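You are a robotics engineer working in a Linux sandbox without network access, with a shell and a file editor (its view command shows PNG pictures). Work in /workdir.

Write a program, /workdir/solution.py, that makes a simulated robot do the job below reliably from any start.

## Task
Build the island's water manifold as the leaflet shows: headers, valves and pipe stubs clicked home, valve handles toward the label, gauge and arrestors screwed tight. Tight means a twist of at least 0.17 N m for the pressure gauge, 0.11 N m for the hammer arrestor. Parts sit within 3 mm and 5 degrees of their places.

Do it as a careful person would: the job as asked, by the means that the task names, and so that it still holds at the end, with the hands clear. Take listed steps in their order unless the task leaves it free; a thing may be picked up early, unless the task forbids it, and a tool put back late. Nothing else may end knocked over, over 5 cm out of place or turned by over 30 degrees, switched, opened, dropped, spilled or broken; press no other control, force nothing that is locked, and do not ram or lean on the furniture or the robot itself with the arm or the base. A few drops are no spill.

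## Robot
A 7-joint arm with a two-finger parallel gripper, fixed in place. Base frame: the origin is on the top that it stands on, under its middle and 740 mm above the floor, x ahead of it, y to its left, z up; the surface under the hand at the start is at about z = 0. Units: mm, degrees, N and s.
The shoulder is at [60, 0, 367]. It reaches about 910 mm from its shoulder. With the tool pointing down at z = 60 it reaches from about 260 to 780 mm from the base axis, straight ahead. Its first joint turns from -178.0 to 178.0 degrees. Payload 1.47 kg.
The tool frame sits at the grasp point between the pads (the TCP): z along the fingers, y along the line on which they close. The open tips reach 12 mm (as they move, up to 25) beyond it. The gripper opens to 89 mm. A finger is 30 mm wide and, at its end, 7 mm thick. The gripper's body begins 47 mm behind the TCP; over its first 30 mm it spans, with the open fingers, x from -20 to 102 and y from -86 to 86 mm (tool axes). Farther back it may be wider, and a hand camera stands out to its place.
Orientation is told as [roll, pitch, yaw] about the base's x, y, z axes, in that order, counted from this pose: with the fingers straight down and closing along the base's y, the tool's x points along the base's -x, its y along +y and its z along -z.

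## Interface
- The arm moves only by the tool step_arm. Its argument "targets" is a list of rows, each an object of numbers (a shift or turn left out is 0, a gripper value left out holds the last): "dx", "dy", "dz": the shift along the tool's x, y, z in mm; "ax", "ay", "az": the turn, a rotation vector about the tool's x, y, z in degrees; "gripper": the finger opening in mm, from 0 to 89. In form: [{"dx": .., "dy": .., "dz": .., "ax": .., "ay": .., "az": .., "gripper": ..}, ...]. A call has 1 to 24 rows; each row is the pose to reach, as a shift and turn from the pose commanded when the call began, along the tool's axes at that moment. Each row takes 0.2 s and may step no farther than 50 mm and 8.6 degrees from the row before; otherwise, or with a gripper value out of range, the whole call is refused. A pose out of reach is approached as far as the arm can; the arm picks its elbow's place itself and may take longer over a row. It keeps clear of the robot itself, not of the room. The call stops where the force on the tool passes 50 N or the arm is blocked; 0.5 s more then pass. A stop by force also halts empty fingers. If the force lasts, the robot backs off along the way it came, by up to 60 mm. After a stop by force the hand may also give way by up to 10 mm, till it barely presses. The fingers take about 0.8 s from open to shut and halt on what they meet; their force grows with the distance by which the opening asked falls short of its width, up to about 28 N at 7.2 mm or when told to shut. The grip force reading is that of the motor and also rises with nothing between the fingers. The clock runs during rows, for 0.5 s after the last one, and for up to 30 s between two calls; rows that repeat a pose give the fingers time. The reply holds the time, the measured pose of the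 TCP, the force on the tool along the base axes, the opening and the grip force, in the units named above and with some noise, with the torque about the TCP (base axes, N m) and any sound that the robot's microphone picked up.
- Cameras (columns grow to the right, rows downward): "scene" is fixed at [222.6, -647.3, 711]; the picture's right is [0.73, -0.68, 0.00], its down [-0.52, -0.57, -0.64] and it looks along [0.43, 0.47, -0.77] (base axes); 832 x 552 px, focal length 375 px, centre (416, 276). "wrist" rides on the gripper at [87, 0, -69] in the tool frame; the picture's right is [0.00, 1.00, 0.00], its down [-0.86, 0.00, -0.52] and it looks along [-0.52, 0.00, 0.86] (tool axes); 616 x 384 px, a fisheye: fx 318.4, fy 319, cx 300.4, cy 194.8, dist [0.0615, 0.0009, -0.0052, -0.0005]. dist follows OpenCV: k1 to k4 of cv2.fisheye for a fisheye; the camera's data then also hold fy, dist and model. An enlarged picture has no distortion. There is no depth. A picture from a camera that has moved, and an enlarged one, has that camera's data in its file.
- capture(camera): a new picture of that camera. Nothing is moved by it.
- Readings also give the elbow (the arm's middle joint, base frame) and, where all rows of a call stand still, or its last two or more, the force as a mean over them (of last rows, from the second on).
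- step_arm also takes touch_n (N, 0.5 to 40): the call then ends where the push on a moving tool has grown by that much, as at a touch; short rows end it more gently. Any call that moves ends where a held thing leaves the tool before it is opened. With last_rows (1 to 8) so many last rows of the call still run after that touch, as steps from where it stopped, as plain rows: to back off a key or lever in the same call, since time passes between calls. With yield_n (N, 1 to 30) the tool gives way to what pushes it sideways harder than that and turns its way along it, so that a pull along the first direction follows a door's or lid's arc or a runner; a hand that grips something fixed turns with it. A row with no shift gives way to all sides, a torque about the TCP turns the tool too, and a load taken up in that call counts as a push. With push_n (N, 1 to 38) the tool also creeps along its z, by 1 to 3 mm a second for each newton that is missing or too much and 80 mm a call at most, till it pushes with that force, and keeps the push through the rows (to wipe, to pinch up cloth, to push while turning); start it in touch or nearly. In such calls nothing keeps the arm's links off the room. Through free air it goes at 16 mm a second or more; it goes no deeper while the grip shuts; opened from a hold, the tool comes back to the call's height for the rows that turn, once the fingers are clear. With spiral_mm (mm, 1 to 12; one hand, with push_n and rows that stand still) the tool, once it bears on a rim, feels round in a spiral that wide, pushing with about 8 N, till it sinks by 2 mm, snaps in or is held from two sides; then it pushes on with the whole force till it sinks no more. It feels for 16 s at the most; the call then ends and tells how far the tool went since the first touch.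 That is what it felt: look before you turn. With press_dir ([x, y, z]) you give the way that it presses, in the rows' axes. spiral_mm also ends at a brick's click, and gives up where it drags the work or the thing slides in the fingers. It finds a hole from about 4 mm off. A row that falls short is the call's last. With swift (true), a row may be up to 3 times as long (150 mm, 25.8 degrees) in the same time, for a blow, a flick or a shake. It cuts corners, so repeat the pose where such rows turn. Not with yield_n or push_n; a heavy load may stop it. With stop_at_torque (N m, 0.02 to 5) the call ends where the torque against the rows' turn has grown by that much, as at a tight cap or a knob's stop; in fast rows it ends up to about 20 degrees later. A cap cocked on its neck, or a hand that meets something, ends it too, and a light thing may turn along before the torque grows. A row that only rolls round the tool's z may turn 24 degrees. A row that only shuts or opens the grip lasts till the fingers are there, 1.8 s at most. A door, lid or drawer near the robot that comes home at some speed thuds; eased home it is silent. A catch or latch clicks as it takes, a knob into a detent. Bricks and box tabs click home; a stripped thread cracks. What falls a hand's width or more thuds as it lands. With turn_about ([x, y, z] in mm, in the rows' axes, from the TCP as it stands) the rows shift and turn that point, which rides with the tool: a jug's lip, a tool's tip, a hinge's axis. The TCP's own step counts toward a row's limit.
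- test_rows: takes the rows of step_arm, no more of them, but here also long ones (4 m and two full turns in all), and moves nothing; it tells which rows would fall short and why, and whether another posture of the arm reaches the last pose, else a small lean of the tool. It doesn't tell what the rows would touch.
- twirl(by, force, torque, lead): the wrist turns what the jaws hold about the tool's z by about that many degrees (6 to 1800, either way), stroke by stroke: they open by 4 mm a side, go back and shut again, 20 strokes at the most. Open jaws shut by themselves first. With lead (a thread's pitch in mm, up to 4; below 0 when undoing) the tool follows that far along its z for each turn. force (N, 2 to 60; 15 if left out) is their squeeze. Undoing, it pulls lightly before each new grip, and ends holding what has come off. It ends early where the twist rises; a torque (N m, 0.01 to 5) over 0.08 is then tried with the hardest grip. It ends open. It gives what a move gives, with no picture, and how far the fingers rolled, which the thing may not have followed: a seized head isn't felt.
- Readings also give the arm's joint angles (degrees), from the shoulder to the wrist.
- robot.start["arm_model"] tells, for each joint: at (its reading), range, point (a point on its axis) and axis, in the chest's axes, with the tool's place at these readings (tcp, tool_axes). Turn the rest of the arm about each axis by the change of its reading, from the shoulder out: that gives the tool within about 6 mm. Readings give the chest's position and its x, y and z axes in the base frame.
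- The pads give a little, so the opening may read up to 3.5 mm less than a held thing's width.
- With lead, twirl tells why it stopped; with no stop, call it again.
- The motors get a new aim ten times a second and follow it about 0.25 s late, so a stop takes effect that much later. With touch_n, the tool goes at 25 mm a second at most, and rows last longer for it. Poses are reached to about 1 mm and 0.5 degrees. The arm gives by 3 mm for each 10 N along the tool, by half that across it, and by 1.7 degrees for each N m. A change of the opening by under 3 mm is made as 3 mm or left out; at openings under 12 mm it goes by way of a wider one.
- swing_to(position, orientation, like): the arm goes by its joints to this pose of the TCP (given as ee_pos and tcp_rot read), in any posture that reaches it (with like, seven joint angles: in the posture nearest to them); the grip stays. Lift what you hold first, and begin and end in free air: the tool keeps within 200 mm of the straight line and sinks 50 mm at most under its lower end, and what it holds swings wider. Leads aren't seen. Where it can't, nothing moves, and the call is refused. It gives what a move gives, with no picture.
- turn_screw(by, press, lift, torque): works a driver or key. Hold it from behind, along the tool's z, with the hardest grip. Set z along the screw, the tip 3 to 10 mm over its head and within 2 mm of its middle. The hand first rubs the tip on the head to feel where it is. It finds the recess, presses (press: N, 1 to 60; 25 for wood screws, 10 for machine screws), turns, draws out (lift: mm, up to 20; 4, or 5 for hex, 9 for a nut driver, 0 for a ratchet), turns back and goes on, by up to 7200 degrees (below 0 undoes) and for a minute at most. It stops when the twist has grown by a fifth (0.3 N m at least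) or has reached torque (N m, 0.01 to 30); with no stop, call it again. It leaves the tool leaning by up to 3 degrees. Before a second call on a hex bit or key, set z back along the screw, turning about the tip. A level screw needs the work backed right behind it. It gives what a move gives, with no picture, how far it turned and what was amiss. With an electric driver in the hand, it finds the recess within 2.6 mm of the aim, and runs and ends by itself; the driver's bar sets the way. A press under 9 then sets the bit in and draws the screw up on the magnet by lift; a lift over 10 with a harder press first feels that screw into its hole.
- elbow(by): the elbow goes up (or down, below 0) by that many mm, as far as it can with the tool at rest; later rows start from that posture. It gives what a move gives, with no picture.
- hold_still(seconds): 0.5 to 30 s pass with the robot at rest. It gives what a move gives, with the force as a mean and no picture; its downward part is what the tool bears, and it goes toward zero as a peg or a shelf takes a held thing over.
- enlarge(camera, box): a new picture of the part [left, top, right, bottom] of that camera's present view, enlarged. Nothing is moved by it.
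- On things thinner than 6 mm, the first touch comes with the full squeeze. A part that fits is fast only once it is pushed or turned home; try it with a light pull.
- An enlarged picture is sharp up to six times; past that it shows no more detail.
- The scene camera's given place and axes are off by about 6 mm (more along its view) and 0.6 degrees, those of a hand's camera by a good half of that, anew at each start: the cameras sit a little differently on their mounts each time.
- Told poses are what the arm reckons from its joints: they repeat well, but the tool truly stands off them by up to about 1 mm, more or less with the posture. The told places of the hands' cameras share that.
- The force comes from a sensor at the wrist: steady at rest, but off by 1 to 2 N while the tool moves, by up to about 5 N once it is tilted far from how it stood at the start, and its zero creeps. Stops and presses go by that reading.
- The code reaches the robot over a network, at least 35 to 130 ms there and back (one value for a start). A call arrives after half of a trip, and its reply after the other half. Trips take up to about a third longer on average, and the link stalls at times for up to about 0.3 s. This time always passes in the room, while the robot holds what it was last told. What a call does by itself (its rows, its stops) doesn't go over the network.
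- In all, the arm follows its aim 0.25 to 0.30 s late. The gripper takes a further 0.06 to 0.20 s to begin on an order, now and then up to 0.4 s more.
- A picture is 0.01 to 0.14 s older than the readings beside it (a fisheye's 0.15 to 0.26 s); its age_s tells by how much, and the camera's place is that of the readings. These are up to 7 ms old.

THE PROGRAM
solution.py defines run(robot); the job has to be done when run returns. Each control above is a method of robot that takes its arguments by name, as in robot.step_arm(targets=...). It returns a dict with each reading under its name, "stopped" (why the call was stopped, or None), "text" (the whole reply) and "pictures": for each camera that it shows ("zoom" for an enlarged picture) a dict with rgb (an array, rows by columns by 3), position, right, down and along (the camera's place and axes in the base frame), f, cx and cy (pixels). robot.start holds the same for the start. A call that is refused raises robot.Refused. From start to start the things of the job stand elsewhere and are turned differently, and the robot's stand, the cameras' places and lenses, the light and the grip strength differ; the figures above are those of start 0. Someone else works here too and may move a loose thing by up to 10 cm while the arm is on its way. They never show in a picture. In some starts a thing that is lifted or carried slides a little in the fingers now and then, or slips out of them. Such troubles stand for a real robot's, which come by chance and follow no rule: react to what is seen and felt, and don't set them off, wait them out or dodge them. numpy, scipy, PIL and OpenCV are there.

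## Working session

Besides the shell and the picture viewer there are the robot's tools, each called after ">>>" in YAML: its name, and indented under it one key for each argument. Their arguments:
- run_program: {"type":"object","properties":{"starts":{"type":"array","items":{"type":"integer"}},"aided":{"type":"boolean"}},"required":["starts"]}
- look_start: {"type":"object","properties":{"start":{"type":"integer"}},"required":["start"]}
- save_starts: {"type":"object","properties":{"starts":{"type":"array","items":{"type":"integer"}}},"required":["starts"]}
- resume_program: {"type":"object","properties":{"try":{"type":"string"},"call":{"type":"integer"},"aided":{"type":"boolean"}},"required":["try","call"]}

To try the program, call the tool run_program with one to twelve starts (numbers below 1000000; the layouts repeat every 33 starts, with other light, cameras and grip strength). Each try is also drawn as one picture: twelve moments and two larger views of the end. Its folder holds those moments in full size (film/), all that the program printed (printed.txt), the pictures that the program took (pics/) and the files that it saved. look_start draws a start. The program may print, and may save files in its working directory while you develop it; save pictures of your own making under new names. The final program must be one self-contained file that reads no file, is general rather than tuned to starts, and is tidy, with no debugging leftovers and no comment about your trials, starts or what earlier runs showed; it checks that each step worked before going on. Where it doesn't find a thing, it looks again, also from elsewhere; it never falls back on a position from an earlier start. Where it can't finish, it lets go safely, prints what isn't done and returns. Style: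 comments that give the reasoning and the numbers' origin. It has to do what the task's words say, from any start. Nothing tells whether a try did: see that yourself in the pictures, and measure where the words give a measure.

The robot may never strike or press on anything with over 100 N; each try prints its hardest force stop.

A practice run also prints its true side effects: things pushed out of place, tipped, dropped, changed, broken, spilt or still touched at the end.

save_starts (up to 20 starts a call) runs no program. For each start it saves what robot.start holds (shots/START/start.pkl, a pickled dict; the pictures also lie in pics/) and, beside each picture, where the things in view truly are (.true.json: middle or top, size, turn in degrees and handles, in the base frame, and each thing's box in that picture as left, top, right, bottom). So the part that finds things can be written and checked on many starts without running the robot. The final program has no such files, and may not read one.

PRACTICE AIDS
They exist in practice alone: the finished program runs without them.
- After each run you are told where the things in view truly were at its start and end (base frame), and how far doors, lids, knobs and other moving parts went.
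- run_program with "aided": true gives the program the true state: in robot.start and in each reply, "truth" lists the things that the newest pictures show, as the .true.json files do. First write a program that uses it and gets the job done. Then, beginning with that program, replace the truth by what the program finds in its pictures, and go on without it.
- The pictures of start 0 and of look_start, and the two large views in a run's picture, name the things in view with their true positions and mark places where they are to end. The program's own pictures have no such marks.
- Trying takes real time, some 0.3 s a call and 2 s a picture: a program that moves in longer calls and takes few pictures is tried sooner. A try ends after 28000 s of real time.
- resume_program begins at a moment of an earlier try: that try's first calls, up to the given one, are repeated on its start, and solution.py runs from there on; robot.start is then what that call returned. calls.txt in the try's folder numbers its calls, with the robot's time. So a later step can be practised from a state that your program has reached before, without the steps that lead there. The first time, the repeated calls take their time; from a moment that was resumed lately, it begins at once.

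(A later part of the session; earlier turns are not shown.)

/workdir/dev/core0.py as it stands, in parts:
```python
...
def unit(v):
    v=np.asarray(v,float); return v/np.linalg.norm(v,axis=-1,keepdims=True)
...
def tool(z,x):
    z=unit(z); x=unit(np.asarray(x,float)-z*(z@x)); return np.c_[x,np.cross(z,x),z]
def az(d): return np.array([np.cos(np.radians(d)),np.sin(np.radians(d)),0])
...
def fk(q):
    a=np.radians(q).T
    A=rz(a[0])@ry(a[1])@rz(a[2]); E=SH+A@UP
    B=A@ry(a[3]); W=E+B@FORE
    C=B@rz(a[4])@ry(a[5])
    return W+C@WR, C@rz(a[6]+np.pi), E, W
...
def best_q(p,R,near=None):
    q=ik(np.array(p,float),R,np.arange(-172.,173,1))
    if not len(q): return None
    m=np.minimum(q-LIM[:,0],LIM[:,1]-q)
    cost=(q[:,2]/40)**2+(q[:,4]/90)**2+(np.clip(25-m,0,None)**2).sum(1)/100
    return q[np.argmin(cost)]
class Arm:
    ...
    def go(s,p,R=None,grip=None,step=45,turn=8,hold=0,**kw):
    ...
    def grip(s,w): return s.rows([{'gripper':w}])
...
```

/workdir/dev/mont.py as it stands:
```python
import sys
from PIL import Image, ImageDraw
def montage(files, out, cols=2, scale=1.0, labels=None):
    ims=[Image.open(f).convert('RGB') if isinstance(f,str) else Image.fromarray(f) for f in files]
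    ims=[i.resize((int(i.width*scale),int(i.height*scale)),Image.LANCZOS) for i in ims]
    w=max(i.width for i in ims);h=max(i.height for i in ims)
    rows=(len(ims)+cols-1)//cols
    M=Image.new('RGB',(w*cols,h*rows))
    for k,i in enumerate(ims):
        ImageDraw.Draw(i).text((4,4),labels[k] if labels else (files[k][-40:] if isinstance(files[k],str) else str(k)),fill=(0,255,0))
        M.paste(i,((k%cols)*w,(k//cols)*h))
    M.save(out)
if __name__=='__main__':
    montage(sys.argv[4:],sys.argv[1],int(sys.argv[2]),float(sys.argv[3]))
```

>>> run_program:
  starts: [100,101,102,103,106,108,109,111,116,119,120,121]
  aided: true

```text
start 100: the program ran to its end; ended at 45 s after 40 calls; force stops 0; side effects: none; picture: runs/007_start100/film.png
truly, at the start (base frame, mm): cold header middle [264.0, 206.0, 31.0], turned 5.0 degrees; hot header middle [281.0, 291.0, 31.0], turned -5.0 degrees; hammer arrestor middle [425.0, 334.0, 13.0], turned -109.0 degrees; hammer arrestor middle [396.0, 95.0, 13.0], turned 77.0 degrees; pressure gauge middle [315.0, 505.0, 26.0], turned -64.0 degrees; blue valve middle [136.0, -546.0, 13.0], turned -15.0 degrees; blue valve middle [350.0, -398.0, 13.0], turned -126.0 degrees; blue valve middle [86.0, -259.0, 13.0], turned 20.0 degrees; red valve middle [419.0, -89.0, 13.0], turned 31.0 degrees; red valve middle [461.0, -393.0, 13.0], turned -175.0 degrees; blue pipe stub middle [220.0, -475.0, 48.0], turned -90.0 degrees; blue pipe stub middle [320.0, -475.0, 48.0], turned -90.0 degrees; blue pipe stub middle [420.0, -475.0, 48.0], turned -90.0 degrees; red pipe stub middle [270.0, -475.0, 48.0], turned -90.0 degrees; red pipe stub middle [370.0, -475.0, 48.0], turned -90.0 degrees; manifold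 leaflet middle [577.0, -112.0, 133.0], turned -90.0 degrees
truly, at the end (base frame, mm): cold header middle [264.0, 206.0, 31.0], turned 5.0 degrees; hot header middle [281.0, 291.0, 31.0], turned -5.0 degrees; hammer arrestor middle [425.0, 334.0, 13.0], turned -109.0 degrees; hammer arrestor middle [396.0, 95.0, 13.0], turned 77.0 degrees; pressure gauge middle [315.0, 505.0, 26.0], turned -64.0 degrees; blue valve middle [136.0, -546.0, 13.0], turned -15.0 degrees; blue valve middle [350.0, -398.0, 13.0], turned -126.0 degrees; blue valve middle [86.0, -259.0, 13.0], turned 20.0 degrees; red valve middle [419.0, -89.0, 13.0], turned 31.0 degrees; red valve middle [461.0, -393.0, 13.0], turned -175.0 degrees; blue pipe stub middle [220.0, -475.0, 48.0], turned -90.0 degrees; blue pipe stub middle [320.0, -475.0, 48.0], turned -90.0 degrees; blue pipe stub middle [420.0, -475.0, 48.0], turned -90.0 degrees; red pipe stub middle [270.0, -475.0, 48.0], turned -90.0 degrees; red pipe stub middle [370.0, -475.0, 48.0], turned -90.0 degrees; gauge holder middle [304.0, 379.0, 12.0], turned -95.0 degrees

start 101: the program crashed; ended at 27 s after 23 calls; force stops 0; side effects: none; picture: runs/007_start101/film.png
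truly, at the start (base frame, mm): cold header middle [258.0, 241.0, 31.0], turned 0.0 degrees; hot header middle [201.0, 374.0, 31.0], turned 14.0 degrees; hammer arrestor middle [404.0, 282.0, 13.0], turned -141.0 degrees; hammer arrestor middle [469.0, 514.0, 13.0], turned -95.0 degrees; pressure gauge middle [250.0, 549.0, 26.0], turned 127.0 degrees; blue valve middle [417.0, -168.0, 13.0], turned 42.0 degrees; blue valve middle [55.0, -231.0, 13.0], turned -93.0 degrees; blue valve middle [250.0, -210.0, 13.0], turned -168.0 degrees; red valve middle [94.0, -323.0, 13.0], turned 120.0 degrees; red valve middle [423.0, -53.0, 13.0], turned 1.0 degrees; blue pipe stub middle [244.0, -367.0, 48.0], turned -95.0 degrees; blue pipe stub middle [343.0, -376.0, 48.0], turned -95.0 degrees; blue pipe stub middle [443.0, -385.0, 48.0], turned -95.0 degrees; red pipe stub middle [294.0, -371.0, 48.0], turned -95.0 degrees; red pipe stub middle [393.0, -381.0, 48.0], turned -95.0 degrees; pipe holder middle [343.0, -376.0, 15.0], turned -95.0 degrees
truly, at the end (base frame, mm): cold header middle [258.0, 241.0, 31.0], turned 0.0 degrees; hot header middle [201.0, 374.0, 31.0], turned 14.0 degrees; hammer arrestor middle [404.0, 282.0, 13.0], turned -141.0 degrees; hammer arrestor middle [469.0, 514.0, 13.0], turned -95.0 degrees; pressure gauge middle [250.0, 549.0, 26.0], turned 127.0 degrees; blue valve middle [417.0, -168.0, 13.0], turned 42.0 degrees; blue valve middle [55.0, -231.0, 13.0], turned -93.0 degrees; blue valve middle [250.0, -210.0, 13.0], turned -168.0 degrees; red valve middle [94.0, -323.0, 13.0], turned 120.0 degrees; red valve middle [423.0, -53.0, 13.0], turned 1.0 degrees; blue pipe stub middle [244.0, -367.0, 48.0], turned -95.0 degrees; blue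 pipe stub middle [343.0, -376.0, 48.0], turned -95.0 degrees; blue pipe stub middle [443.0, -385.0, 48.0], turned -95.0 degrees; red pipe stub middle [294.0, -371.0, 48.0], turned -95.0 degrees; red pipe stub middle [393.0, -381.0, 48.0], turned -95.0 degrees; battery charger battery release key middle [42.0, -712.0, 135.0], turned to -0.0 degrees (shut 0.0, open 12.0)
truly, parts that move: battery charger battery release key turns from 0 (shut) to 12 (open) degrees: -0 at the start, -0 to -0 on the way, -0 at the end
Traceback (most recent call last):
  File "solution.py", line 104, in run
    a.swing(p,R); robot.hold_still(seconds=0.5)
    ~~~~~~~^^^^^
  File "solution.py", line 59, in swing
    r=s.note(s.robot.swing_to(position=[float(v) for v in p],orientation=[float(v) for v in rpy_of(R)],like=[float(v) for v in q]))
             ~~~~~~~~~~~~~~~~^^^^^^^^^^^^^^^^^^^^^^^^^^^^^^^^^^^^^^^^^^^^^^^^^^^^^^^^^^^^^^^^^^^^^^^^^^^^^^^^^^^^^^^^^^^^^^^^^^^^^
Refused: it found no way there; nothing moved

start 102: the program crashed; ended at 46 s after 41 calls; force stops 0; side effects: none; picture: runs/007_start102/film.png
truly, at the start (base frame, mm): cold header middle [292.0, 40.0, 31.0], turned -5.0 degrees; hot header middle [294.0, 130.0, 31.0], turned 7.0 degrees; hammer arrestor middle [451.0, 80.0, 12.0], turned -178.0 degrees; hammer arrestor middle [153.0, 270.0, 13.0], turned 147.0 degrees; pressure gauge middle [411.0, 277.0, 26.0], turned -61.0 degrees; blue valve middle [85.0, -573.0, 13.0], turned -40.0 degrees; blue valve middle [103.0, -473.0, 13.0], turned 141.0 degrees; blue valve middle [407.0, -719.0, 13.0], turned -94.0 degrees; red valve middle [493.0, -538.0, 13.0], turned 18.0 degrees; red valve middle [336.0, -460.0, 13.0], turned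 -152.0 degrees; blue pipe stub middle [220.0, -625.0, 48.0], turned -90.0 degrees; blue pipe stub middle [320.0, -625.0, 48.0], turned -90.0 degrees; blue pipe stub middle [420.0, -625.0, 48.0], turned -90.0 degrees; red pipe stub middle [270.0, -625.0, 48.0], turned -90.0 degrees; red pipe stub middle [370.0, -625.0, 48.0], turned -90.0 degrees
truly, at the end (base frame, mm): cold header middle [292.0, 40.0, 31.0], turned -5.0 degrees; hot header middle [294.0, 130.0, 31.0], turned 7.0 degrees; hammer arrestor middle [451.0, 80.0, 12.0], turned -178.0 degrees; hammer arrestor middle [153.0, 270.0, 13.0], turned 147.0 degrees; pressure gauge middle [411.0, 277.0, 26.0], turned -61.0 degrees; blue valve middle [85.0, -573.0, 13.0], turned -40.0 degrees; blue valve middle [103.0, -473.0, 13.0], turned 141.0 degrees; blue valve middle [407.0, -719.0, 13.0], turned -94.0 degrees; red valve middle [493.0, -538.0, 13.0], turned 18.0 degrees; red valve middle [336.0, -460.0, 13.0], turned -152.0 degrees; blue pipe stub middle [220.0, -625.0, 48.0], turned -90.0 degrees; blue pipe stub middle [320.0, -625.0, 48.0], turned -90.0 degrees; blue pipe stub middle [420.0, -625.0, 48.0], turned -90.0 degrees; red pipe stub middle [270.0, -625.0, 48.0], turned -90.0 degrees; red pipe stub middle [370.0, -625.0, 48.0], turned -90.0 degrees; gauge holder middle [258.0, 219.0, 12.0], turned -80.0 degrees
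truly, parts that move: patio door slides from 0 (shut) to 1212 (open) mm: 0 at the start, 0 to 0 on the way, 0 at the end
Traceback (most recent call last):
  File "solution.py", line 104, in run
    a.swing(p,R); robot.hold_still(seconds=0.5)
    ~~~~~~~^^^^^
  File "solution.py", line 59, in swing
    r=s.note(s.robot.swing_to(position=[float(v) for v in p],orientation=[float(v) for v in rpy_of(R)],like=[float(v) for v in q]))
             ~~~~~~~~~~~~~~~~^^^^^^^^^^^^^^^^^^^^^^^^^^^^^^^^^^^^^^^^^^^^^^^^^^^^^^^^^^^^^^^^^^^^^^^^^^^^^^^^^^^^^^^^^^^^^^^^^^^^^
Refused: it found no way there; nothing moved

start 103: the program ran to its end; ended at 44 s after 40 calls; force stops 0; side effects: none; picture: runs/007_start103/film.png
truly, at the start (base frame, mm): cold header middle [389.0, 77.0, 31.0], turned -1.0 degrees; hot header middle [222.0, 165.0, 31.0], turned 5.0 degrees; hammer arrestor middle [264.0, 342.0, 13.0], turned -61.0 degrees; hammer arrestor middle [487.0, 171.0, 13.0], turned -98.0 degrees; pressure gauge middle [331.0, 328.0, 26.0], turned 63.0 degrees; blue valve middle [391.0, -506.0, 13.0], turned -82.0 degrees; blue valve middle [333.0, -376.0, 13.0], turned -149.0 degrees; blue valve middle [616.0, -479.0, 13.0], turned 151.0 degrees; red valve middle [422.0, -323.0, 13.0], turned -75.0 degrees; red valve middle [526.0, -565.0, 13.0], turned 101.0 degrees; blue pipe stub middle [114.0, -624.0, 48.0], turned -78.0 degrees; blue pipe stub middle [212.0, -604.0, 48.0], turned -78.0 degrees; blue pipe stub middle [310.0, -584.0, 48.0], turned -78.0 degrees; red pipe stub middle [163.0, -614.0, 48.0], turned -78.0 degrees; red pipe stub middle [261.0, -594.0, 48.0], turned -78.0 degrees; manifold leaflet middle [574.0, -170.0, 133.0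], turned -90.0 degrees
truly, at the end (base frame, mm): cold header middle [389.0, 77.0, 31.0], turned -1.0 degrees; hot header middle [222.0, 165.0, 31.0], turned 5.0 degrees; hammer arrestor middle [264.0, 342.0, 13.0], turned -61.0 degrees; hammer arrestor middle [487.0, 171.0, 13.0], turned -98.0 degrees; pressure gauge middle [331.0, 328.0, 26.0], turned 63.0 degrees; blue valve middle [391.0, -506.0, 13.0], turned -82.0 degrees; blue valve middle [333.0, -376.0, 13.0], turned -149.0 degrees; red valve middle [422.0, -323.0, 13.0], turned -75.0 degrees; red valve middle [526.0, -565.0, 13.0], turned 101.0 degrees; blue pipe stub middle [212.0, -604.0, 48.0], turned -78.0 degrees; blue pipe stub middle [310.0, -584.0, 48.0], turned -78.0 degrees; red pipe stub middle [163.0, -614.0, 48.0], turned -78.0 degrees; red pipe stub middle [261.0, -594.0, 48.0], turned -78.0 degrees; gauge holder middle [310.0, 265.0, 12.0], turned -90.0 degrees

start 106: the program crashed; ended at 23 s after 23 calls; force stops 0; side effects: none; picture: runs/007_start106/film.png
truly, at the start (base frame, mm): cold header middle [140.0, 290.0, 31.0], turned 47.0 degrees; hot header middle [80.0, 354.0, 20.0], turned -136.0 degrees; hammer arrestor middle [16.0, 487.0, 13.0], turned -7.0 degrees; hammer arrestor middle [83.0, 544.0, 13.0], turned -151.0 degrees; pressure gauge middle [259.0, 284.0, 26.0], turned 120.0 degrees; blue valve middle [462.0, 105.0, 13.0], turned 23.0 degrees; blue valve middle [398.0, -285.0, 13.0], turned -63.0 degrees; blue valve middle [574.0, 39.0, 13.0], turned -57.0 degrees; red valve middle [664.0, -32.0, 13.0], turned -40.0 degrees; red valve middle [279.0, -104.0, 15.0], turned 51.0 degrees; blue pipe stub middle [632.0, -236.0, 48.0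], turned -32.0 degrees; blue pipe stub middle [685.0, -151.0, 48.0], turned -32.0 degrees; blue pipe stub middle [738.0, -66.0, 48.0], turned -32.0 degrees; red pipe stub middle [658.0, -193.0, 48.0], turned -32.0 degrees; red pipe stub middle [711.0, -108.0, 48.0], turned -32.0 degrees; manifold leaflet middle [527.0, 292.0, 133.0], turned -45.0 degrees
truly, at the end (base frame, mm): cold header middle [140.0, 290.0, 31.0], turned 47.0 degrees; hot header middle [80.0, 354.0, 20.0], turned -136.0 degrees; hammer arrestor middle [16.0, 487.0, 13.0], turned -7.0 degrees; hammer arrestor middle [83.0, 544.0, 13.0], turned -151.0 degrees; pressure gauge middle [259.0, 284.0, 26.0], turned 120.0 degrees; blue valve middle [462.0, 105.0, 13.0], turned 23.0 degrees; blue valve middle [398.0, -285.0, 13.0], turned -63.0 degrees; blue valve middle [574.0, 39.0, 13.0], turned -57.0 degrees; red valve middle [664.0, -32.0, 13.0], turned -40.0 degrees; red valve middle [279.0, -104.0, 15.0], turned 51.0 degrees; blue pipe stub middle [632.0, -236.0, 48.0], turned -32.0 degrees; blue pipe stub middle [685.0, -151.0, 48.0], turned -32.0 degrees; blue pipe stub middle [738.0, -66.0, 48.0], turned -32.0 degrees; red pipe stub middle [658.0, -193.0, 48.0], turned -32.0 degrees; red pipe stub middle [711.0, -108.0, 48.0], turned -32.0 degrees; pipe holder middle [685.0, -151.0, 15.0], turned -32.0 degrees
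Traceback (most recent call last):
  File "solution.py", line 104, in run
    a.swing(p,R); robot.hold_still(seconds=0.5)
    ~~~~~~~^^^^^
  File "solution.py", line 59, in swing
    r=s.note(s.robot.swing_to(position=[float(v) for v in p],orientation=[float(v) for v in rpy_of(R)],like=[float(v) for v in q]))
             ~~~~~~~~~~~~~~~~^^^^^^^^^^^^^^^^^^^^^^^^^^^^^^^^^^^^^^^^^^^^^^^^^^^^^^^^^^^^^^^^^^^^^^^^^^^^^^^^^^^^^^^^^^^^^^^^^^^^^
Refused: it found no way there; nothing moved

start 108: the program ran to its end; ended at 43 s after 40 calls; force stops 0; side effects: none; picture: runs/007_start108/film.png
truly, at the start (base frame, mm): cold header middle [287.0, 60.0, 31.0], turned 3.0 degrees; hot header middle [360.0, 178.0, 20.0], turned -2.0 degrees; hammer arrestor middle [218.0, 377.0, 12.0], turned 84.0 degrees; hammer arrestor middle [316.0, 281.0, 13.0], turned -179.0 degrees; pressure gauge middle [116.0, 407.0, 26.0], turned -151.0 degrees; blue valve middle [279.0, -456.0, 13.0], turned 43.0 degrees; blue valve middle [575.0, -429.0, 13.0], turned 172.0 degrees; blue valve middle [402.0, -178.0, 13.0], turned -126.0 degrees; red valve middle [495.0, -445.0, 13.0], turned -49.0 degrees; red valve middle [416.0, -538.0, 13.0], turned -168.0 degrees; blue pipe stub middle [140.0, -679.0, 48.0], turned -59.0 degrees; blue pipe stub middle [226.0, -628.0, 48.0], turned -59.0 degrees; blue pipe stub middle [312.0, -577.0, 48.0], turned -59.0 degrees; red pipe stub middle [183.0, -654.0, 48.0], turned -59.0 degrees; red pipe stub middle [269.0, -602.0, 48.0], turned -59.0 degrees; manifold leaflet middle [579.0, -148.0, 133.0], turned -89.0 degrees
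truly, at the end (base frame, mm): cold header middle [287.0, 60.0, 31.0], turned 3.0 degrees; hot header middle [360.0, 178.0, 20.0], turned -2.0 degrees; hammer arrestor middle [218.0, 377.0, 12.0], turned 84.0 degrees; hammer arrestor middle [316.0, 281.0, 13.0], turned -179.0 degrees; pressure gauge middle [116.0, 407.0, 26.0], turned -151.0 degrees; blue valve middle [279.0, -456.0, 13.0], turned 43.0 degrees; blue valve middle [575.0, -429.0, 13.0], turned 172.0 degrees; blue valve middle [402.0, -178.0, 13.0], turned -126.0 degrees; red valve middle [495.0, -445.0, 13.0], turned -49.0 degrees; red valve middle [416.0, -538.0, 13.0], turned -168.0 degrees; blue pipe stub middle [140.0, -679.0, 48.0], turned -59.0 degrees; blue pipe stub middle [226.0, -628.0, 48.0], turned -59.0 degrees; blue pipe stub middle [312.0, -577.0, 48.0], turned -59.0 degrees; red pipe stub middle [183.0, -654.0, 48.0], turned -59.0 degrees; red pipe stub middle [269.0, -602.0, 48.0], turned -59.0 degrees; gauge holder middle [174.0, 334.0, 12.0], turned -103.0 degrees

start 109: the program ran to its end; ended at 47 s after 40 calls; force stops 0; side effects: none; picture: runs/007_start109/film.png
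truly, at the start (base frame, mm): cold header middle [302.0, 179.0, 31.0], turned -4.0 degrees; hot header middle [546.0, 292.0, 20.0], turned 102.0 degrees; hammer arrestor middle [431.0, 82.0, 12.0], turned 143.0 degrees; hammer arrestor middle [379.0, 265.0, 13.0], turned -109.0 degrees; pressure gauge middle [333.0, 448.0, 26.0], turned -106.0 degrees; blue valve middle [270.0, -277.0, 13.0], turned 71.0 degrees; blue valve middle [128.0, -246.0, 13.0], turned -88.0 degrees; blue valve middle [211.0, -577.0, 13.0], turned 145.0 degrees; red valve middle [409.0, -212.0, 13.0], turned -162.0 degrees; red valve middle [535.0, -544.0, 13.0], turned 160.0 degrees; blue pipe stub middle [245.0, -454.0, 48.0], turned -93.0 degrees; blue pipe stub middle [345.0, -459.0, 48.0], turned -93.0 degrees; blue pipe stub middle [445.0, -464.0, 48.0], turned -93.0 degrees; red pipe stub middle [295.0, -456.0, 48.0], turned -93.0 degrees; red pipe stub middle [395.0, -461.0, 48.0], turned -93.0 degrees; manifold leaflet middle [574.0, -70.0, 133.0], turned -90.0 degrees
truly, at the end (base frame, mm): cold header middle [302.0, 179.0, 31.0], turned -4.0 degrees; hot header middle [546.0, 292.0, 20.0], turned 102.0 degrees; hammer arrestor middle [431.0, 82.0, 12.0], turned 143.0 degrees; hammer arrestor middle [379.0, 265.0, 13.0], turned -109.0 degrees; pressure gauge middle [333.0, 448.0, 26.0], turned -106.0 degrees; blue valve middle [270.0, -277.0, 13.0], turned 71.0 degrees; blue valve middle [128.0, -246.0, 13.0], turned -88.0 degrees; blue valve middle [211.0, -577.0, 13.0], turned 145.0 degrees; red valve middle [409.0, -212.0, 13.0], turned -162.0 degrees; red valve middle [535.0, -544.0, 13.0], turned 160.0 degrees; blue pipe stub middle [245.0, -454.0, 48.0], turned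 -93.0 degrees; blue pipe stub middle [345.0, -459.0, 48.0], turned -93.0 degrees; blue pipe stub middle [445.0, -464.0, 48.0], turned -93.0 degrees; red pipe stub middle [295.0, -456.0, 48.0], turned -93.0 degrees; red pipe stub middle [395.0, -461.0, 48.0], turned -93.0 degrees; gauge holder middle [310.0, 365.0, 12.0], turned -90.0 degrees

start 111: the program crashed; ended at 41 s after 41 calls; force stops 0; side effects: none; picture: runs/007_start111/film.png
truly, at the start (base frame, mm): cold header middle [294.0, 7.0, 31.0], turned -2.0 degrees; hot header middle [330.0, 89.0, 31.0], turned -8.0 degrees; hammer arrestor middle [253.0, -23.0, 12.0], turned -92.0 degrees; hammer arrestor middle [274.0, 265.0, 13.0], turned 131.0 degrees; pressure gauge middle [445.0, -132.0, 26.0], turned 97.0 degrees; blue valve middle [198.0, -511.0, 13.0], turned 178.0 degrees; blue valve middle [485.0, -578.0, 13.0], turned -124.0 degrees; blue valve middle [50.0, -645.0, 13.0], turned -77.0 degrees; red valve middle [59.0, -565.0, 13.0], turned -178.0 degrees; red valve middle [400.0, -401.0, 13.0], turned -84.0 degrees; blue pipe stub middle [256.0, -677.0, 48.0], turned -94.0 degrees; blue pipe stub middle [355.0, -685.0, 48.0], turned -94.0 degrees; blue pipe stub middle [455.0, -692.0, 48.0], turned -94.0 degrees; red pipe stub middle [305.0, -681.0, 48.0], turned -94.0 degrees; red pipe stub middle [405.0, -689.0, 48.0], turned -94.0 degrees; pipe holder middle [355.0, -685.0, 15.0], turned -94.0 degrees
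truly, at the end (base frame, mm): cold header middle [294.0, 7.0, 31.0], turned -2.0 degrees; hot header middle [330.0, 89.0, 31.0], turned -8.0 degrees; hammer arrestor middle [253.0, -23.0, 12.0], turned -92.0 degrees; hammer arrestor middle [274.0, 265.0, 13.0], turned 131.0 degrees; pressure gauge middle [445.0, -132.0, 26.0], turned 97.0 degrees; blue valve middle [198.0, -511.0, 13.0], turned 178.0 degrees; blue valve middle [485.0, -578.0, 13.0], turned -124.0 degrees; blue valve middle [50.0, -645.0, 13.0], turned -77.0 degrees; red valve middle [59.0, -565.0, 13.0], turned -178.0 degrees; red valve middle [400.0, -401.0, 13.0], turned -84.0 degrees; blue pipe stub middle [256.0, -677.0, 48.0], turned -94.0 degrees; blue pipe stub middle [355.0, -685.0, 48.0], turned -94.0 degrees; blue pipe stub middle [455.0, -692.0, 48.0], turned -94.0 degrees; red pipe stub middle [305.0, -681.0, 48.0], turned -94.0 degrees; red pipe stub middle [405.0, -689.0, 48.0], turned -94.0 degrees; gauge holder middle [219.0, 213.0, 12.0], turned -102.0 degrees
truly, parts that move: patio door slides from 0 (shut) to 1212 (open) mm: 0 at the start, 0 to 0 on the way, 0 at the end
Traceback (most recent call last):
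  File "solution.py", line 104, in run
    a.swing(p,R); robot.hold_still(seconds=0.5)
    ~~~~~~~^^^^^
  File "solution.py", line 59, in swing
    r=s.note(s.robot.swing_to(position=[float(v) for v in p],orientation=[float(v) for v in rpy_of(R)],like=[float(v) for v in q]))
             ~~~~~~~~~~~~~~~~^^^^^^^^^^^^^^^^^^^^^^^^^^^^^^^^^^^^^^^^^^^^^^^^^^^^^^^^^^^^^^^^^^^^^^^^^^^^^^^^^^^^^^^^^^^^^^^^^^^^^
Refused: it found no way there; nothing moved

start 116: the program ran to its end; ended at 43 s after 40 calls; force stops 0; side effects: none; picture: runs/007_start116/film.png
truly, at the start (base frame, mm): cold header middle [287.0, 52.0, 31.0], turned 4.0 degrees; hot header middle [216.0, 347.0, 20.0], turned -168.0 degrees; hammer arrestor middle [191.0, 269.0, 49.0], turned -106.0 degrees; hammer arrestor middle [296.0, 191.0, 13.0], turned -52.0 degrees; pressure gauge middle [469.0, 161.0, 26.0], turned -116.0 degrees; blue valve middle [267.0, -391.0, 13.0], turned 107.0 degrees; blue valve middle [70.0, -585.0, 13.0], turned 61.0 degrees; blue valve middle [509.0, -570.0, 13.0], turned 20.0 degrees; red valve middle [542.0, -466.0, 13.0], turned -81.0 degrees; red valve middle [117.0, -350.0, 13.0], turned -93.0 degrees; blue pipe stub middle [214.0, -566.0, 48.0], turned -104.0 degrees; blue pipe stub middle [311.0, -589.0, 48.0], turned -104.0 degrees; blue pipe stub middle [408.0, -613.0, 48.0], turned -104.0 degrees; red pipe stub middle [262.0, -577.0, 48.0], turned -104.0 degrees; red pipe stub middle [360.0, -601.0, 48.0], turned -104.0 degrees; pipe holder middle [311.0, -589.0, 15.0], turned -104.0 degrees
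truly, at the end (base frame, mm): cold header middle [287.0, 52.0, 31.0], turned 4.0 degrees; hot header middle [216.0, 347.0, 20.0], turned -168.0 degrees; hammer arrestor middle [191.0, 269.0, 49.0], turned -106.0 degrees; hammer arrestor middle [296.0, 191.0, 13.0], turned -52.0 degrees; pressure gauge middle [469.0, 161.0, 26.0], turned -116.0 degrees; blue valve middle [267.0, -391.0, 13.0], turned 107.0 degrees; blue valve middle [70.0, -585.0, 13.0], turned 61.0 degrees; blue valve middle [509.0, -570.0, 13.0], turned 20.0 degrees; red valve middle [542.0, -466.0, 13.0], turned -81.0 degrees; red valve middle [117.0, -350.0, 13.0], turned -93.0 degrees; blue pipe stub middle [214.0, -566.0, 48.0], turned -104.0 degrees; blue pipe stub middle [311.0, -589.0, 48.0], turned -104.0 degrees; blue pipe stub middle [408.0, -613.0, 48.0], turned -104.0 degrees; red pipe stub middle [262.0, -577.0, 48.0], turned -104.0 degrees; red pipe stub middle [360.0, -601.0, 48.0], turned -104.0 degrees; gauge holder middle [310.0, 265.0, 12.0], turned -90.0 degrees

start 119: the program crashed; ended at 41 s after 41 calls; force stops 0; side effects: none; picture: runs/007_start119/film.png
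truly, at the start (base frame, mm): cold header middle [450.0, 31.0, 31.0], turned -179.0 degrees; hot header middle [466.0, 130.0, 20.0], turned -178.0 degrees; hammer arrestor middle [489.0, 189.0, 13.0], turned -51.0 degrees; hammer arrestor middle [310.0, 182.0, 13.0], turned 169.0 degrees; pressure gauge middle [379.0, 286.0, 26.0], turned 172.0 degrees; blue valve middle [246.0, -477.0, 13.0], turned 177.0 degrees; blue valve middle [392.0, -377.0, 13.0], turned 60.0 degrees; blue valve middle [117.0, -650.0, 13.0], turned -51.0 degrees; red valve middle [373.0, -727.0, 13.0], turned -117.0 degrees; red valve middle [475.0, -491.0, 13.0], turned -87.0 degrees; blue pipe stub middle [309.0, -626.0, 48.0], turned -86.0 degrees; blue pipe stub middle [409.0, -619.0, 48.0], turned -86.0 degrees; blue pipe stub middle [509.0, -613.0, 48.0], turned -86.0 degrees; red pipe stub middle [359.0, -623.0, 48.0], turned -86.0 degrees; red pipe stub middle [459.0, -616.0, 48.0], turned -86.0 degrees; manifold leaflet middle [574.0, -220.0, 133.0], turned -90.0 degrees
truly, at the end (base frame, mm): cold header middle [450.0, 31.0, 31.0], turned -179.0 degrees; hot header middle [466.0, 130.0, 20.0], turned -178.0 degrees; hammer arrestor middle [489.0, 189.0, 13.0], turned -51.0 degrees; hammer arrestor middle [310.0, 182.0, 13.0], turned 169.0 degrees; pressure gauge middle [379.0, 286.0, 26.0], turned 172.0 degrees; blue valve middle [246.0, -477.0, 13.0], turned 177.0 degrees; blue valve middle [392.0, -377.0, 13.0], turned 60.0 degrees; blue valve middle [117.0, -650.0, 13.0], turned -51.0 degrees; red valve middle [373.0, -727.0, 13.0], turned -117.0 degrees; red valve middle [475.0, -491.0, 13.0], turned -87.0 degrees; blue pipe stub middle [309.0, -626.0, 48.0], turned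 -86.0 degrees; blue pipe stub middle [409.0, -619.0, 48.0], turned -86.0 degrees; blue pipe stub middle [509.0, -613.0, 48.0], turned -86.0 degrees; red pipe stub middle [359.0, -623.0, 48.0], turned -86.0 degrees; red pipe stub middle [459.0, -616.0, 48.0], turned -86.0 degrees; gauge holder middle [328.0, 223.0, 12.0], turned -92.0 degrees
truly, parts that move: patio door slides from 0 (shut) to 1212 (open) mm: 0 at the start, 0 to 0 on the way, 0 at the end
Traceback (most recent call last):
  File "solution.py", line 104, in run
    a.swing(p,R); robot.hold_still(seconds=0.5)
    ~~~~~~~^^^^^
  File "solution.py", line 59, in swing
    r=s.note(s.robot.swing_to(position=[float(v) for v in p],orientation=[float(v) for v in rpy_of(R)],like=[float(v) for v in q]))
             ~~~~~~~~~~~~~~~~^^^^^^^^^^^^^^^^^^^^^^^^^^^^^^^^^^^^^^^^^^^^^^^^^^^^^^^^^^^^^^^^^^^^^^^^^^^^^^^^^^^^^^^^^^^^^^^^^^^^^
Refused: it found no way there; nothing moved

start 120: the program crashed; ended at 29 s after 29 calls; force stops 0; side effects: none; picture: runs/007_start120/film.png
truly, at the start (base frame, mm): cold header middle [331.0, 497.0, 31.0], turned 1.0 degrees; hot header middle [400.0, 580.0, 20.0], turned -177.0 degrees; hammer arrestor middle [224.0, 434.0, 13.0], turned 93.0 degrees; hammer arrestor middle [209.0, 748.0, 13.0], turned 148.0 degrees; pressure gauge middle [335.0, 769.0, 26.0], turned 157.0 degrees; blue valve middle [483.0, -94.0, 13.0], turned 27.0 degrees; blue valve middle [415.0, 73.0, 13.0], turned -19.0 degrees; blue valve middle [401.0, 201.0, 13.0], turned -97.0 degrees; red valve middle [330.0, -30.0, 13.0], turned -119.0 degrees; red valve middle [330.0, -267.0, 13.0], turned -133.0 degrees; blue pipe stub middle [204.0, -175.0, 48.0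], turned -80.0 degrees; blue pipe stub middle [303.0, -158.0, 48.0], turned -80.0 degrees; blue pipe stub middle [401.0, -141.0, 48.0], turned -80.0 degrees; red pipe stub middle [253.0, -167.0, 48.0], turned -80.0 degrees; red pipe stub middle [352.0, -150.0, 48.0], turned -80.0 degrees; gauge holder middle [246.0, 690.0, 12.0], turned -67.0 degrees
truly, at the end (base frame, mm): cold header middle [331.0, 497.0, 31.0], turned 1.0 degrees; hot header middle [400.0, 580.0, 20.0], turned -177.0 degrees; hammer arrestor middle [224.0, 434.0, 13.0], turned 93.0 degrees; hammer arrestor middle [209.0, 748.0, 13.0], turned 148.0 degrees; pressure gauge middle [335.0, 769.0, 26.0], turned 157.0 degrees; blue valve middle [483.0, -94.0, 13.0], turned 27.0 degrees; blue valve middle [415.0, 73.0, 13.0], turned -19.0 degrees; blue valve middle [401.0, 201.0, 13.0], turned -97.0 degrees; red valve middle [330.0, -30.0, 13.0], turned -119.0 degrees; red valve middle [330.0, -267.0, 13.0], turned -133.0 degrees; blue pipe stub middle [204.0, -175.0, 48.0], turned -80.0 degrees; blue pipe stub middle [303.0, -158.0, 48.0], turned -80.0 degrees; blue pipe stub middle [401.0, -141.0, 48.0], turned -80.0 degrees; red pipe stub middle [253.0, -167.0, 48.0], turned -80.0 degrees; red pipe stub middle [352.0, -150.0, 48.0], turned -80.0 degrees; pipe holder middle [303.0, -158.0, 15.0], turned -80.0 degrees
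truly, parts that move: battery charger battery release key turns from 0 (shut) to 12 (open) degrees: -0 at the start, -0 to -0 on the way, -0 at the end
Traceback (most recent call last):
  File "solution.py", line 104, in run
    a.swing(p,R); robot.hold_still(seconds=0.5)
    ~~~~~~~^^^^^
  File "solution.py", line 59, in swing
    r=s.note(s.robot.swing_to(position=[float(v) for v in p],orientation=[float(v) for v in rpy_of(R)],like=[float(v) for v in q]))
             ~~~~~~~~~~~~~~~~^^^^^^^^^^^^^^^^^^^^^^^^^^^^^^^^^^^^^^^^^^^^^^^^^^^^^^^^^^^^^^^^^^^^^^^^^^^^^^^^^^^^^^^^^^^^^^^^^^^^^
Refused: it found no way there; nothing moved

start 121: the program crashed; ended at 44 s after 41 calls; force stops 0; side effects: none; picture: runs/007_start121/film.png
truly, at the start (base frame, mm): cold header middle [394.0, -184.0, 31.0], turned -90.0 degrees; hot header middle [574.0, 143.0, 20.0], turned 118.0 degrees; hammer arrestor middle [510.0, 76.0, 13.0], turned 92.0 degrees; hammer arrestor middle [220.0, 60.0, 13.0], turned 148.0 degrees; pressure gauge middle [389.0, 233.0, 26.0], turned -97.0 degrees; blue valve middle [209.0, -788.0, 13.0], turned -36.0 degrees; blue valve middle [374.0, -451.0, 13.0], turned 1.0 degrees; blue valve middle [232.0, -545.0, 13.0], turned -92.0 degrees; red valve middle [117.0, -503.0, 13.0], turned -133.0 degrees; red valve middle [355.0, -553.0, 13.0], turned 59.0 degrees; blue pipe stub middle [190.0, -665.0, 48.0], turned -89.0 degrees; blue pipe stub middle [290.0, -663.0, 48.0], turned -89.0 degrees; blue pipe stub middle [390.0, -662.0, 48.0], turned -89.0 degrees; red pipe stub middle [240.0, -664.0, 48.0], turned -89.0 degrees; red pipe stub middle [340.0, -663.0, 48.0], turned -89.0 degrees
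truly, at the end (base frame, mm): cold header middle [394.0, -184.0, 31.0], turned -90.0 degrees; hot header middle [574.0, 143.0, 20.0], turned 118.0 degrees; hammer arrestor middle [510.0, 76.0, 13.0], turned 92.0 degrees; hammer arrestor middle [220.0, 60.0, 13.0], turned 148.0 degrees; pressure gauge middle [389.0, 233.0, 26.0], turned -97.0 degrees; blue valve middle [209.0, -788.0, 13.0], turned -36.0 degrees; blue valve middle [374.0, -451.0, 13.0], turned 1.0 degrees; blue valve middle [232.0, -545.0, 13.0], turned -92.0 degrees; red valve middle [117.0, -503.0, 13.0], turned -133.0 degrees; red valve middle [355.0, -553.0, 13.0], turned 59.0 degrees; blue pipe stub middle [190.0, -665.0, 48.0], turned -89.0 degrees; blue pipe stub middle [290.0, -663.0, 48.0], turned -89.0 degrees; blue pipe stub middle [390.0, -662.0, 48.0], turned -89.0 degrees; red pipe stub middle [240.0, -664.0, 48.0], turned -89.0 degrees; red pipe stub middle [340.0, -663.0, 48.0], turned -89.0 degrees; gauge holder middle [310.0, 165.0, 12.0], turned -90.0 degrees
truly, parts that move: patio door slides from 0 (shut) to 1212 (open) mm: 0 at the start, 0 to 0 on the way, 0 at the end
Traceback (most recent call last):
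  File "solution.py", line 104, in run
    a.swing(p,R); robot.hold_still(seconds=0.5)
    ~~~~~~~^^^^^
  File "solution.py", line 59, in swing
    r=s.note(s.robot.swing_to(position=[float(v) for v in p],orientation=[float(v) for v in rpy_of(R)],like=[float(v) for v in q]))
             ~~~~~~~~~~~~~~~~^^^^^^^^^^^^^^^^^^^^^^^^^^^^^^^^^^^^^^^^^^^^^^^^^^^^^^^^^^^^^^^^^^^^^^^^^^^^^^^^^^^^^^^^^^^^^^^^^^^^^
Refused: it found no way there; nothing moved
```

```bash
cd /workdir
ls runs/007_start*/survey.pkl; python3 dev/mont.py /tmp/a.png 3 1 $(for s in 100 101 102 103 106 108 109 111 116 119 120 121; do ls runs/007_start$s/pics/*wrist.png | sed -n 4p; done); cat runs/007_start101/calls.txt | tail -4
```

```text
runs/007_start100/survey.pkl
runs/007_start103/survey.pkl
runs/007_start108/survey.pkl
runs/007_start109/survey.pkl
runs/007_start116/survey.pkl
19 19.5 s capture
20 25.4 s swing_to
21 26.5 s hold_still
22 26.5 s enlarge
```

View /tmp/a.png

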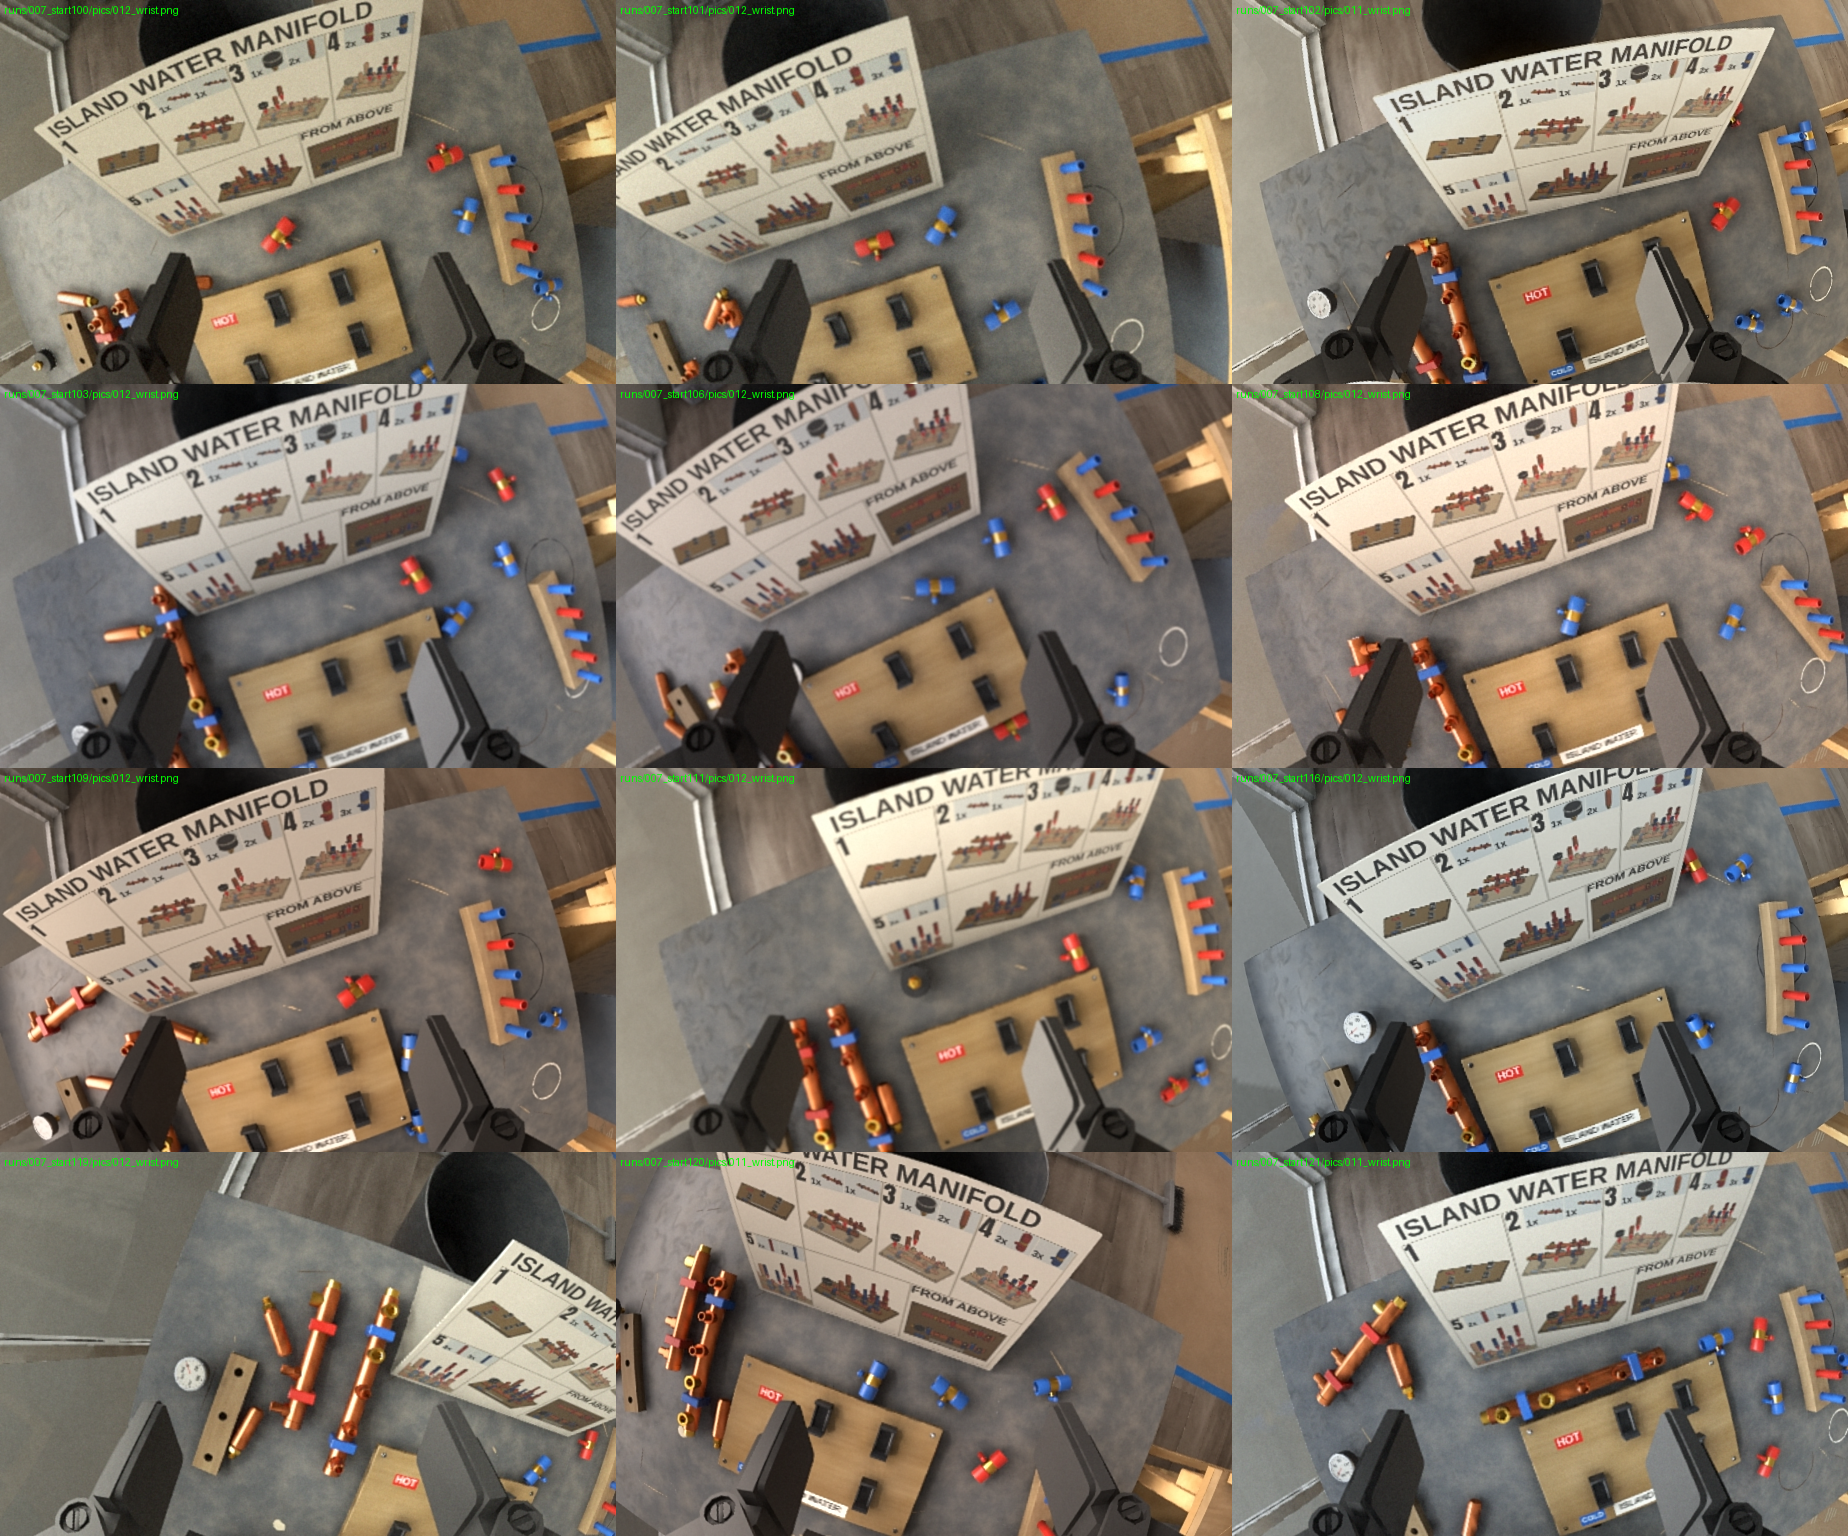

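```bash
cd /workdir && cat >> dev/core0.py <<'E'
    def path(s,poses,grip=None,**kw):
        for k in range(0,len(poses),24):
            rows=[dict(zip(('dx','dy','dz','ax','ay','az'),map(float,np.r_[s.R.T@(p-s.p),Rot.from_matrix(s.R.T@R).as_rotvec(degrees=True)]))) for p,R in poses[k:k+24]]
            if grip is not None:
                for r in rows: r['gripper']=grip
            r=s.rows(rows,**kw)
        return r
    def joint(s,p,R,grip=None):
        q=best_q(np.array(p,float),R); q0=s.q
        t=np.linspace(0,1,200);P,Rs,_,_=fk(q0+t[:,None]*(q-q0))
        d=np.maximum(np.linalg.norm(np.diff(P,axis=0),axis=1)/42,np.degrees(Rot.from_matrix(Rs[:-1].transpose(0,2,1)@Rs[1:]).magnitude())/7.2)
        c=np.r_[0,np.cumsum(d)]; n=int(np.ceil(c[-1])); tt=np.interp(np.arange(1,n+1)/n*c[-1],c,t)
        P,Rs,_,_=fk(q0+tt[:,None]*(q-q0)); poses=list(zip(P,Rs))
        for k in range(0,n,20): s.path(poses[k:k+20],grip)
        log('joint want',q.round(),'got',s.q.round(),'err',(s.p-p).round(1))
LOG=open('log.txt','w')
def log(*a): print(*a,file=LOG,flush=True)
def show(s,tag=''):
    r=s.last
    log(tag,{k:v for k,v in r.items() if k not in('text','truth','pictures','chest position','chest axes','arm_model','elbow','joint angles','gripper_force',"joints allow a turn about the tool's z of") and v is not None})
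Arm.show=show
def truth(r,*names):
    for t in r.get('truth',[]):
        if any(n in t['name'] for n in names): log('   T',t['name'],t['centre'],t['yaw'],t['tilt'],t['foot_top_z'])
def scene(robot,P,half=50):
    cam=robot.start['pictures']['scene'] if 'scene' in robot.start['pictures'] else robot.capture(camera='scene')['pictures']['scene']
    d=np.array(P)-cam['position']; u,v=cam['cx']+cam['f']*(d@cam['right'])/(d@cam['along']),cam['cy']+cam['f']*(d@cam['down'])/(d@cam['along'])
    return robot.enlarge(camera='scene',box=[int(u-half*1.5),int(v-half),int(u+half*1.5),int(v+half)])
E
cat dev/core0.py > solution.py; cat >> solution.py <<'E'
def run(robot):
    a=Arm(robot)
    cam=robot.start['pictures']['scene']
    P=np.array([330,-250,230.]); d=unit(P-cam['position']); side=unit(np.cross(d,Z)); up=np.cross(side,d)
    for x,w in ((-d,89),(-d,30),(up,30)):
        R=tool(side,x); 
        if best_q(P,R) is None: log('none');continue
        a.joint(P+[0,0,100],R,w); a.go(P+[0,0,100],R,hold=3); a.show('hand'); scene(robot,P+[0,0,100]-side*110,75)
    for name,c,yaw,g,tgt in (('cold',[355,150],-2,10,[215,-204.5+96.5]),('hot',[281,221],-4,0,[315,-204.5+63.5])):
        p=np.r_[c,28]+az(yaw)*g; R=tool(-Z,az(yaw))
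        a.joint(p+[0,0,200],R,50); a.go(p+[0,0,60],R,hold=2); a.go(p,R,step=20,hold=2); a.show('down')
        a.grip(0); a.show('grip'); a.go(p+[0,0,150],R,hold=3); a.show('lift')
        truth(robot.capture(camera='wrist'),name)
        R=tool(-Z,az(-90)); p=np.r_[tgt,28+18+45]+az(-90)*g
        a.joint(p+[0,0,90],R); a.go(p,R,hold=3); a.show('over')
        truth(robot.capture(camera='wrist'),name)
        a.go(p-[0,0,50],R,step=5,touch_n=4); a.show('touch')
        for f in (8,15,22,30,38):
            a.rows([{}]*5,push_n=f); a.show(f'push{f}')
        truth(scene(robot,[265,-120,40]),name)
        a.go(a.p+[0,0,1],R); a.show('rest')
        a.go(a.p+[0,0,6],R,step=1,touch_n=6); a.show('pull')
        a.grip(55); a.go(a.p+[0,0,150],R)
        truth(scene(robot,[265,-120,40]),name)
E
```

```text
(no output)
```

>>> run_program:
  starts: [0]
  aided: true

```text
start 0: the program ran to its end; ended at 88 s after 52 calls; force stops 0; side effects: none; picture: runs/008_start0/film.png
truly, at the start (base frame, mm): cold header middle [355.0, 150.0, 31.0], turned -2.0 degrees; hot header middle [281.0, 221.0, 31.0], turned -4.0 degrees; hammer arrestor middle [294.0, 121.0, 12.0], turned -80.0 degrees; hammer arrestor middle [464.0, 254.0, 13.0], turned -53.0 degrees; pressure gauge middle [353.0, 407.0, 26.0], turned -11.0 degrees; blue valve middle [415.0, -298.0, 13.0], turned 64.0 degrees; blue valve middle [280.0, -329.0, 13.0], turned -110.0 degrees; blue valve middle [412.0, -233.0, 13.0], turned 144.0 degrees; red valve middle [543.0, -411.0, 13.0], turned -157.0 degrees; red valve middle [396.0, -110.0, 13.0], turned -5.0 degrees; blue pipe stub middle [118.0, -429.0, 48.0], turned -102.0 degrees; blue pipe stub middle [216.0, -450.0, 48.0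], turned -102.0 degrees; blue pipe stub middle [314.0, -471.0, 48.0], turned -102.0 degrees; red pipe stub middle [167.0, -439.0, 48.0], turned -102.0 degrees; red pipe stub middle [265.0, -460.0, 48.0], turned -102.0 degrees; gauge holder middle [310.0, 315.0, 12.0], turned -90.0 degrees
truly, at the end (base frame, mm): cold header middle [215.0, -109.0, 58.0], turned -90.0 degrees; hot header middle [315.0, -140.0, 52.0], turned -90.0 degrees; hammer arrestor middle [294.0, 121.0, 12.0], turned -80.0 degrees; hammer arrestor middle [464.0, 254.0, 13.0], turned -53.0 degrees; blue valve middle [415.0, -298.0, 13.0], turned 64.0 degrees; blue valve middle [280.0, -329.0, 13.0], turned -110.0 degrees; blue valve middle [412.0, -233.0, 13.0], turned 144.0 degrees; red valve middle [543.0, -411.0, 13.0], turned -157.0 degrees; red valve middle [396.0, -110.0, 13.0], turned -5.0 degrees; blue pipe stub middle [118.0, -429.0, 48.0], turned -102.0 degrees; blue pipe stub middle [216.0, -450.0, 48.0], turned -102.0 degrees; blue pipe stub middle [314.0, -471.0, 48.0], turned -102.0 degrees; red pipe stub middle [167.0, -439.0, 48.0], turned -102.0 degrees; red pipe stub middle [265.0, -460.0, 48.0], turned -102.0 degrees; manifold leaflet middle [564.0, -126.0, 133.0], turned -90.0 degrees; pipe holder middle [216.0, -450.0, 15.0], turned -102.0 degrees
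```

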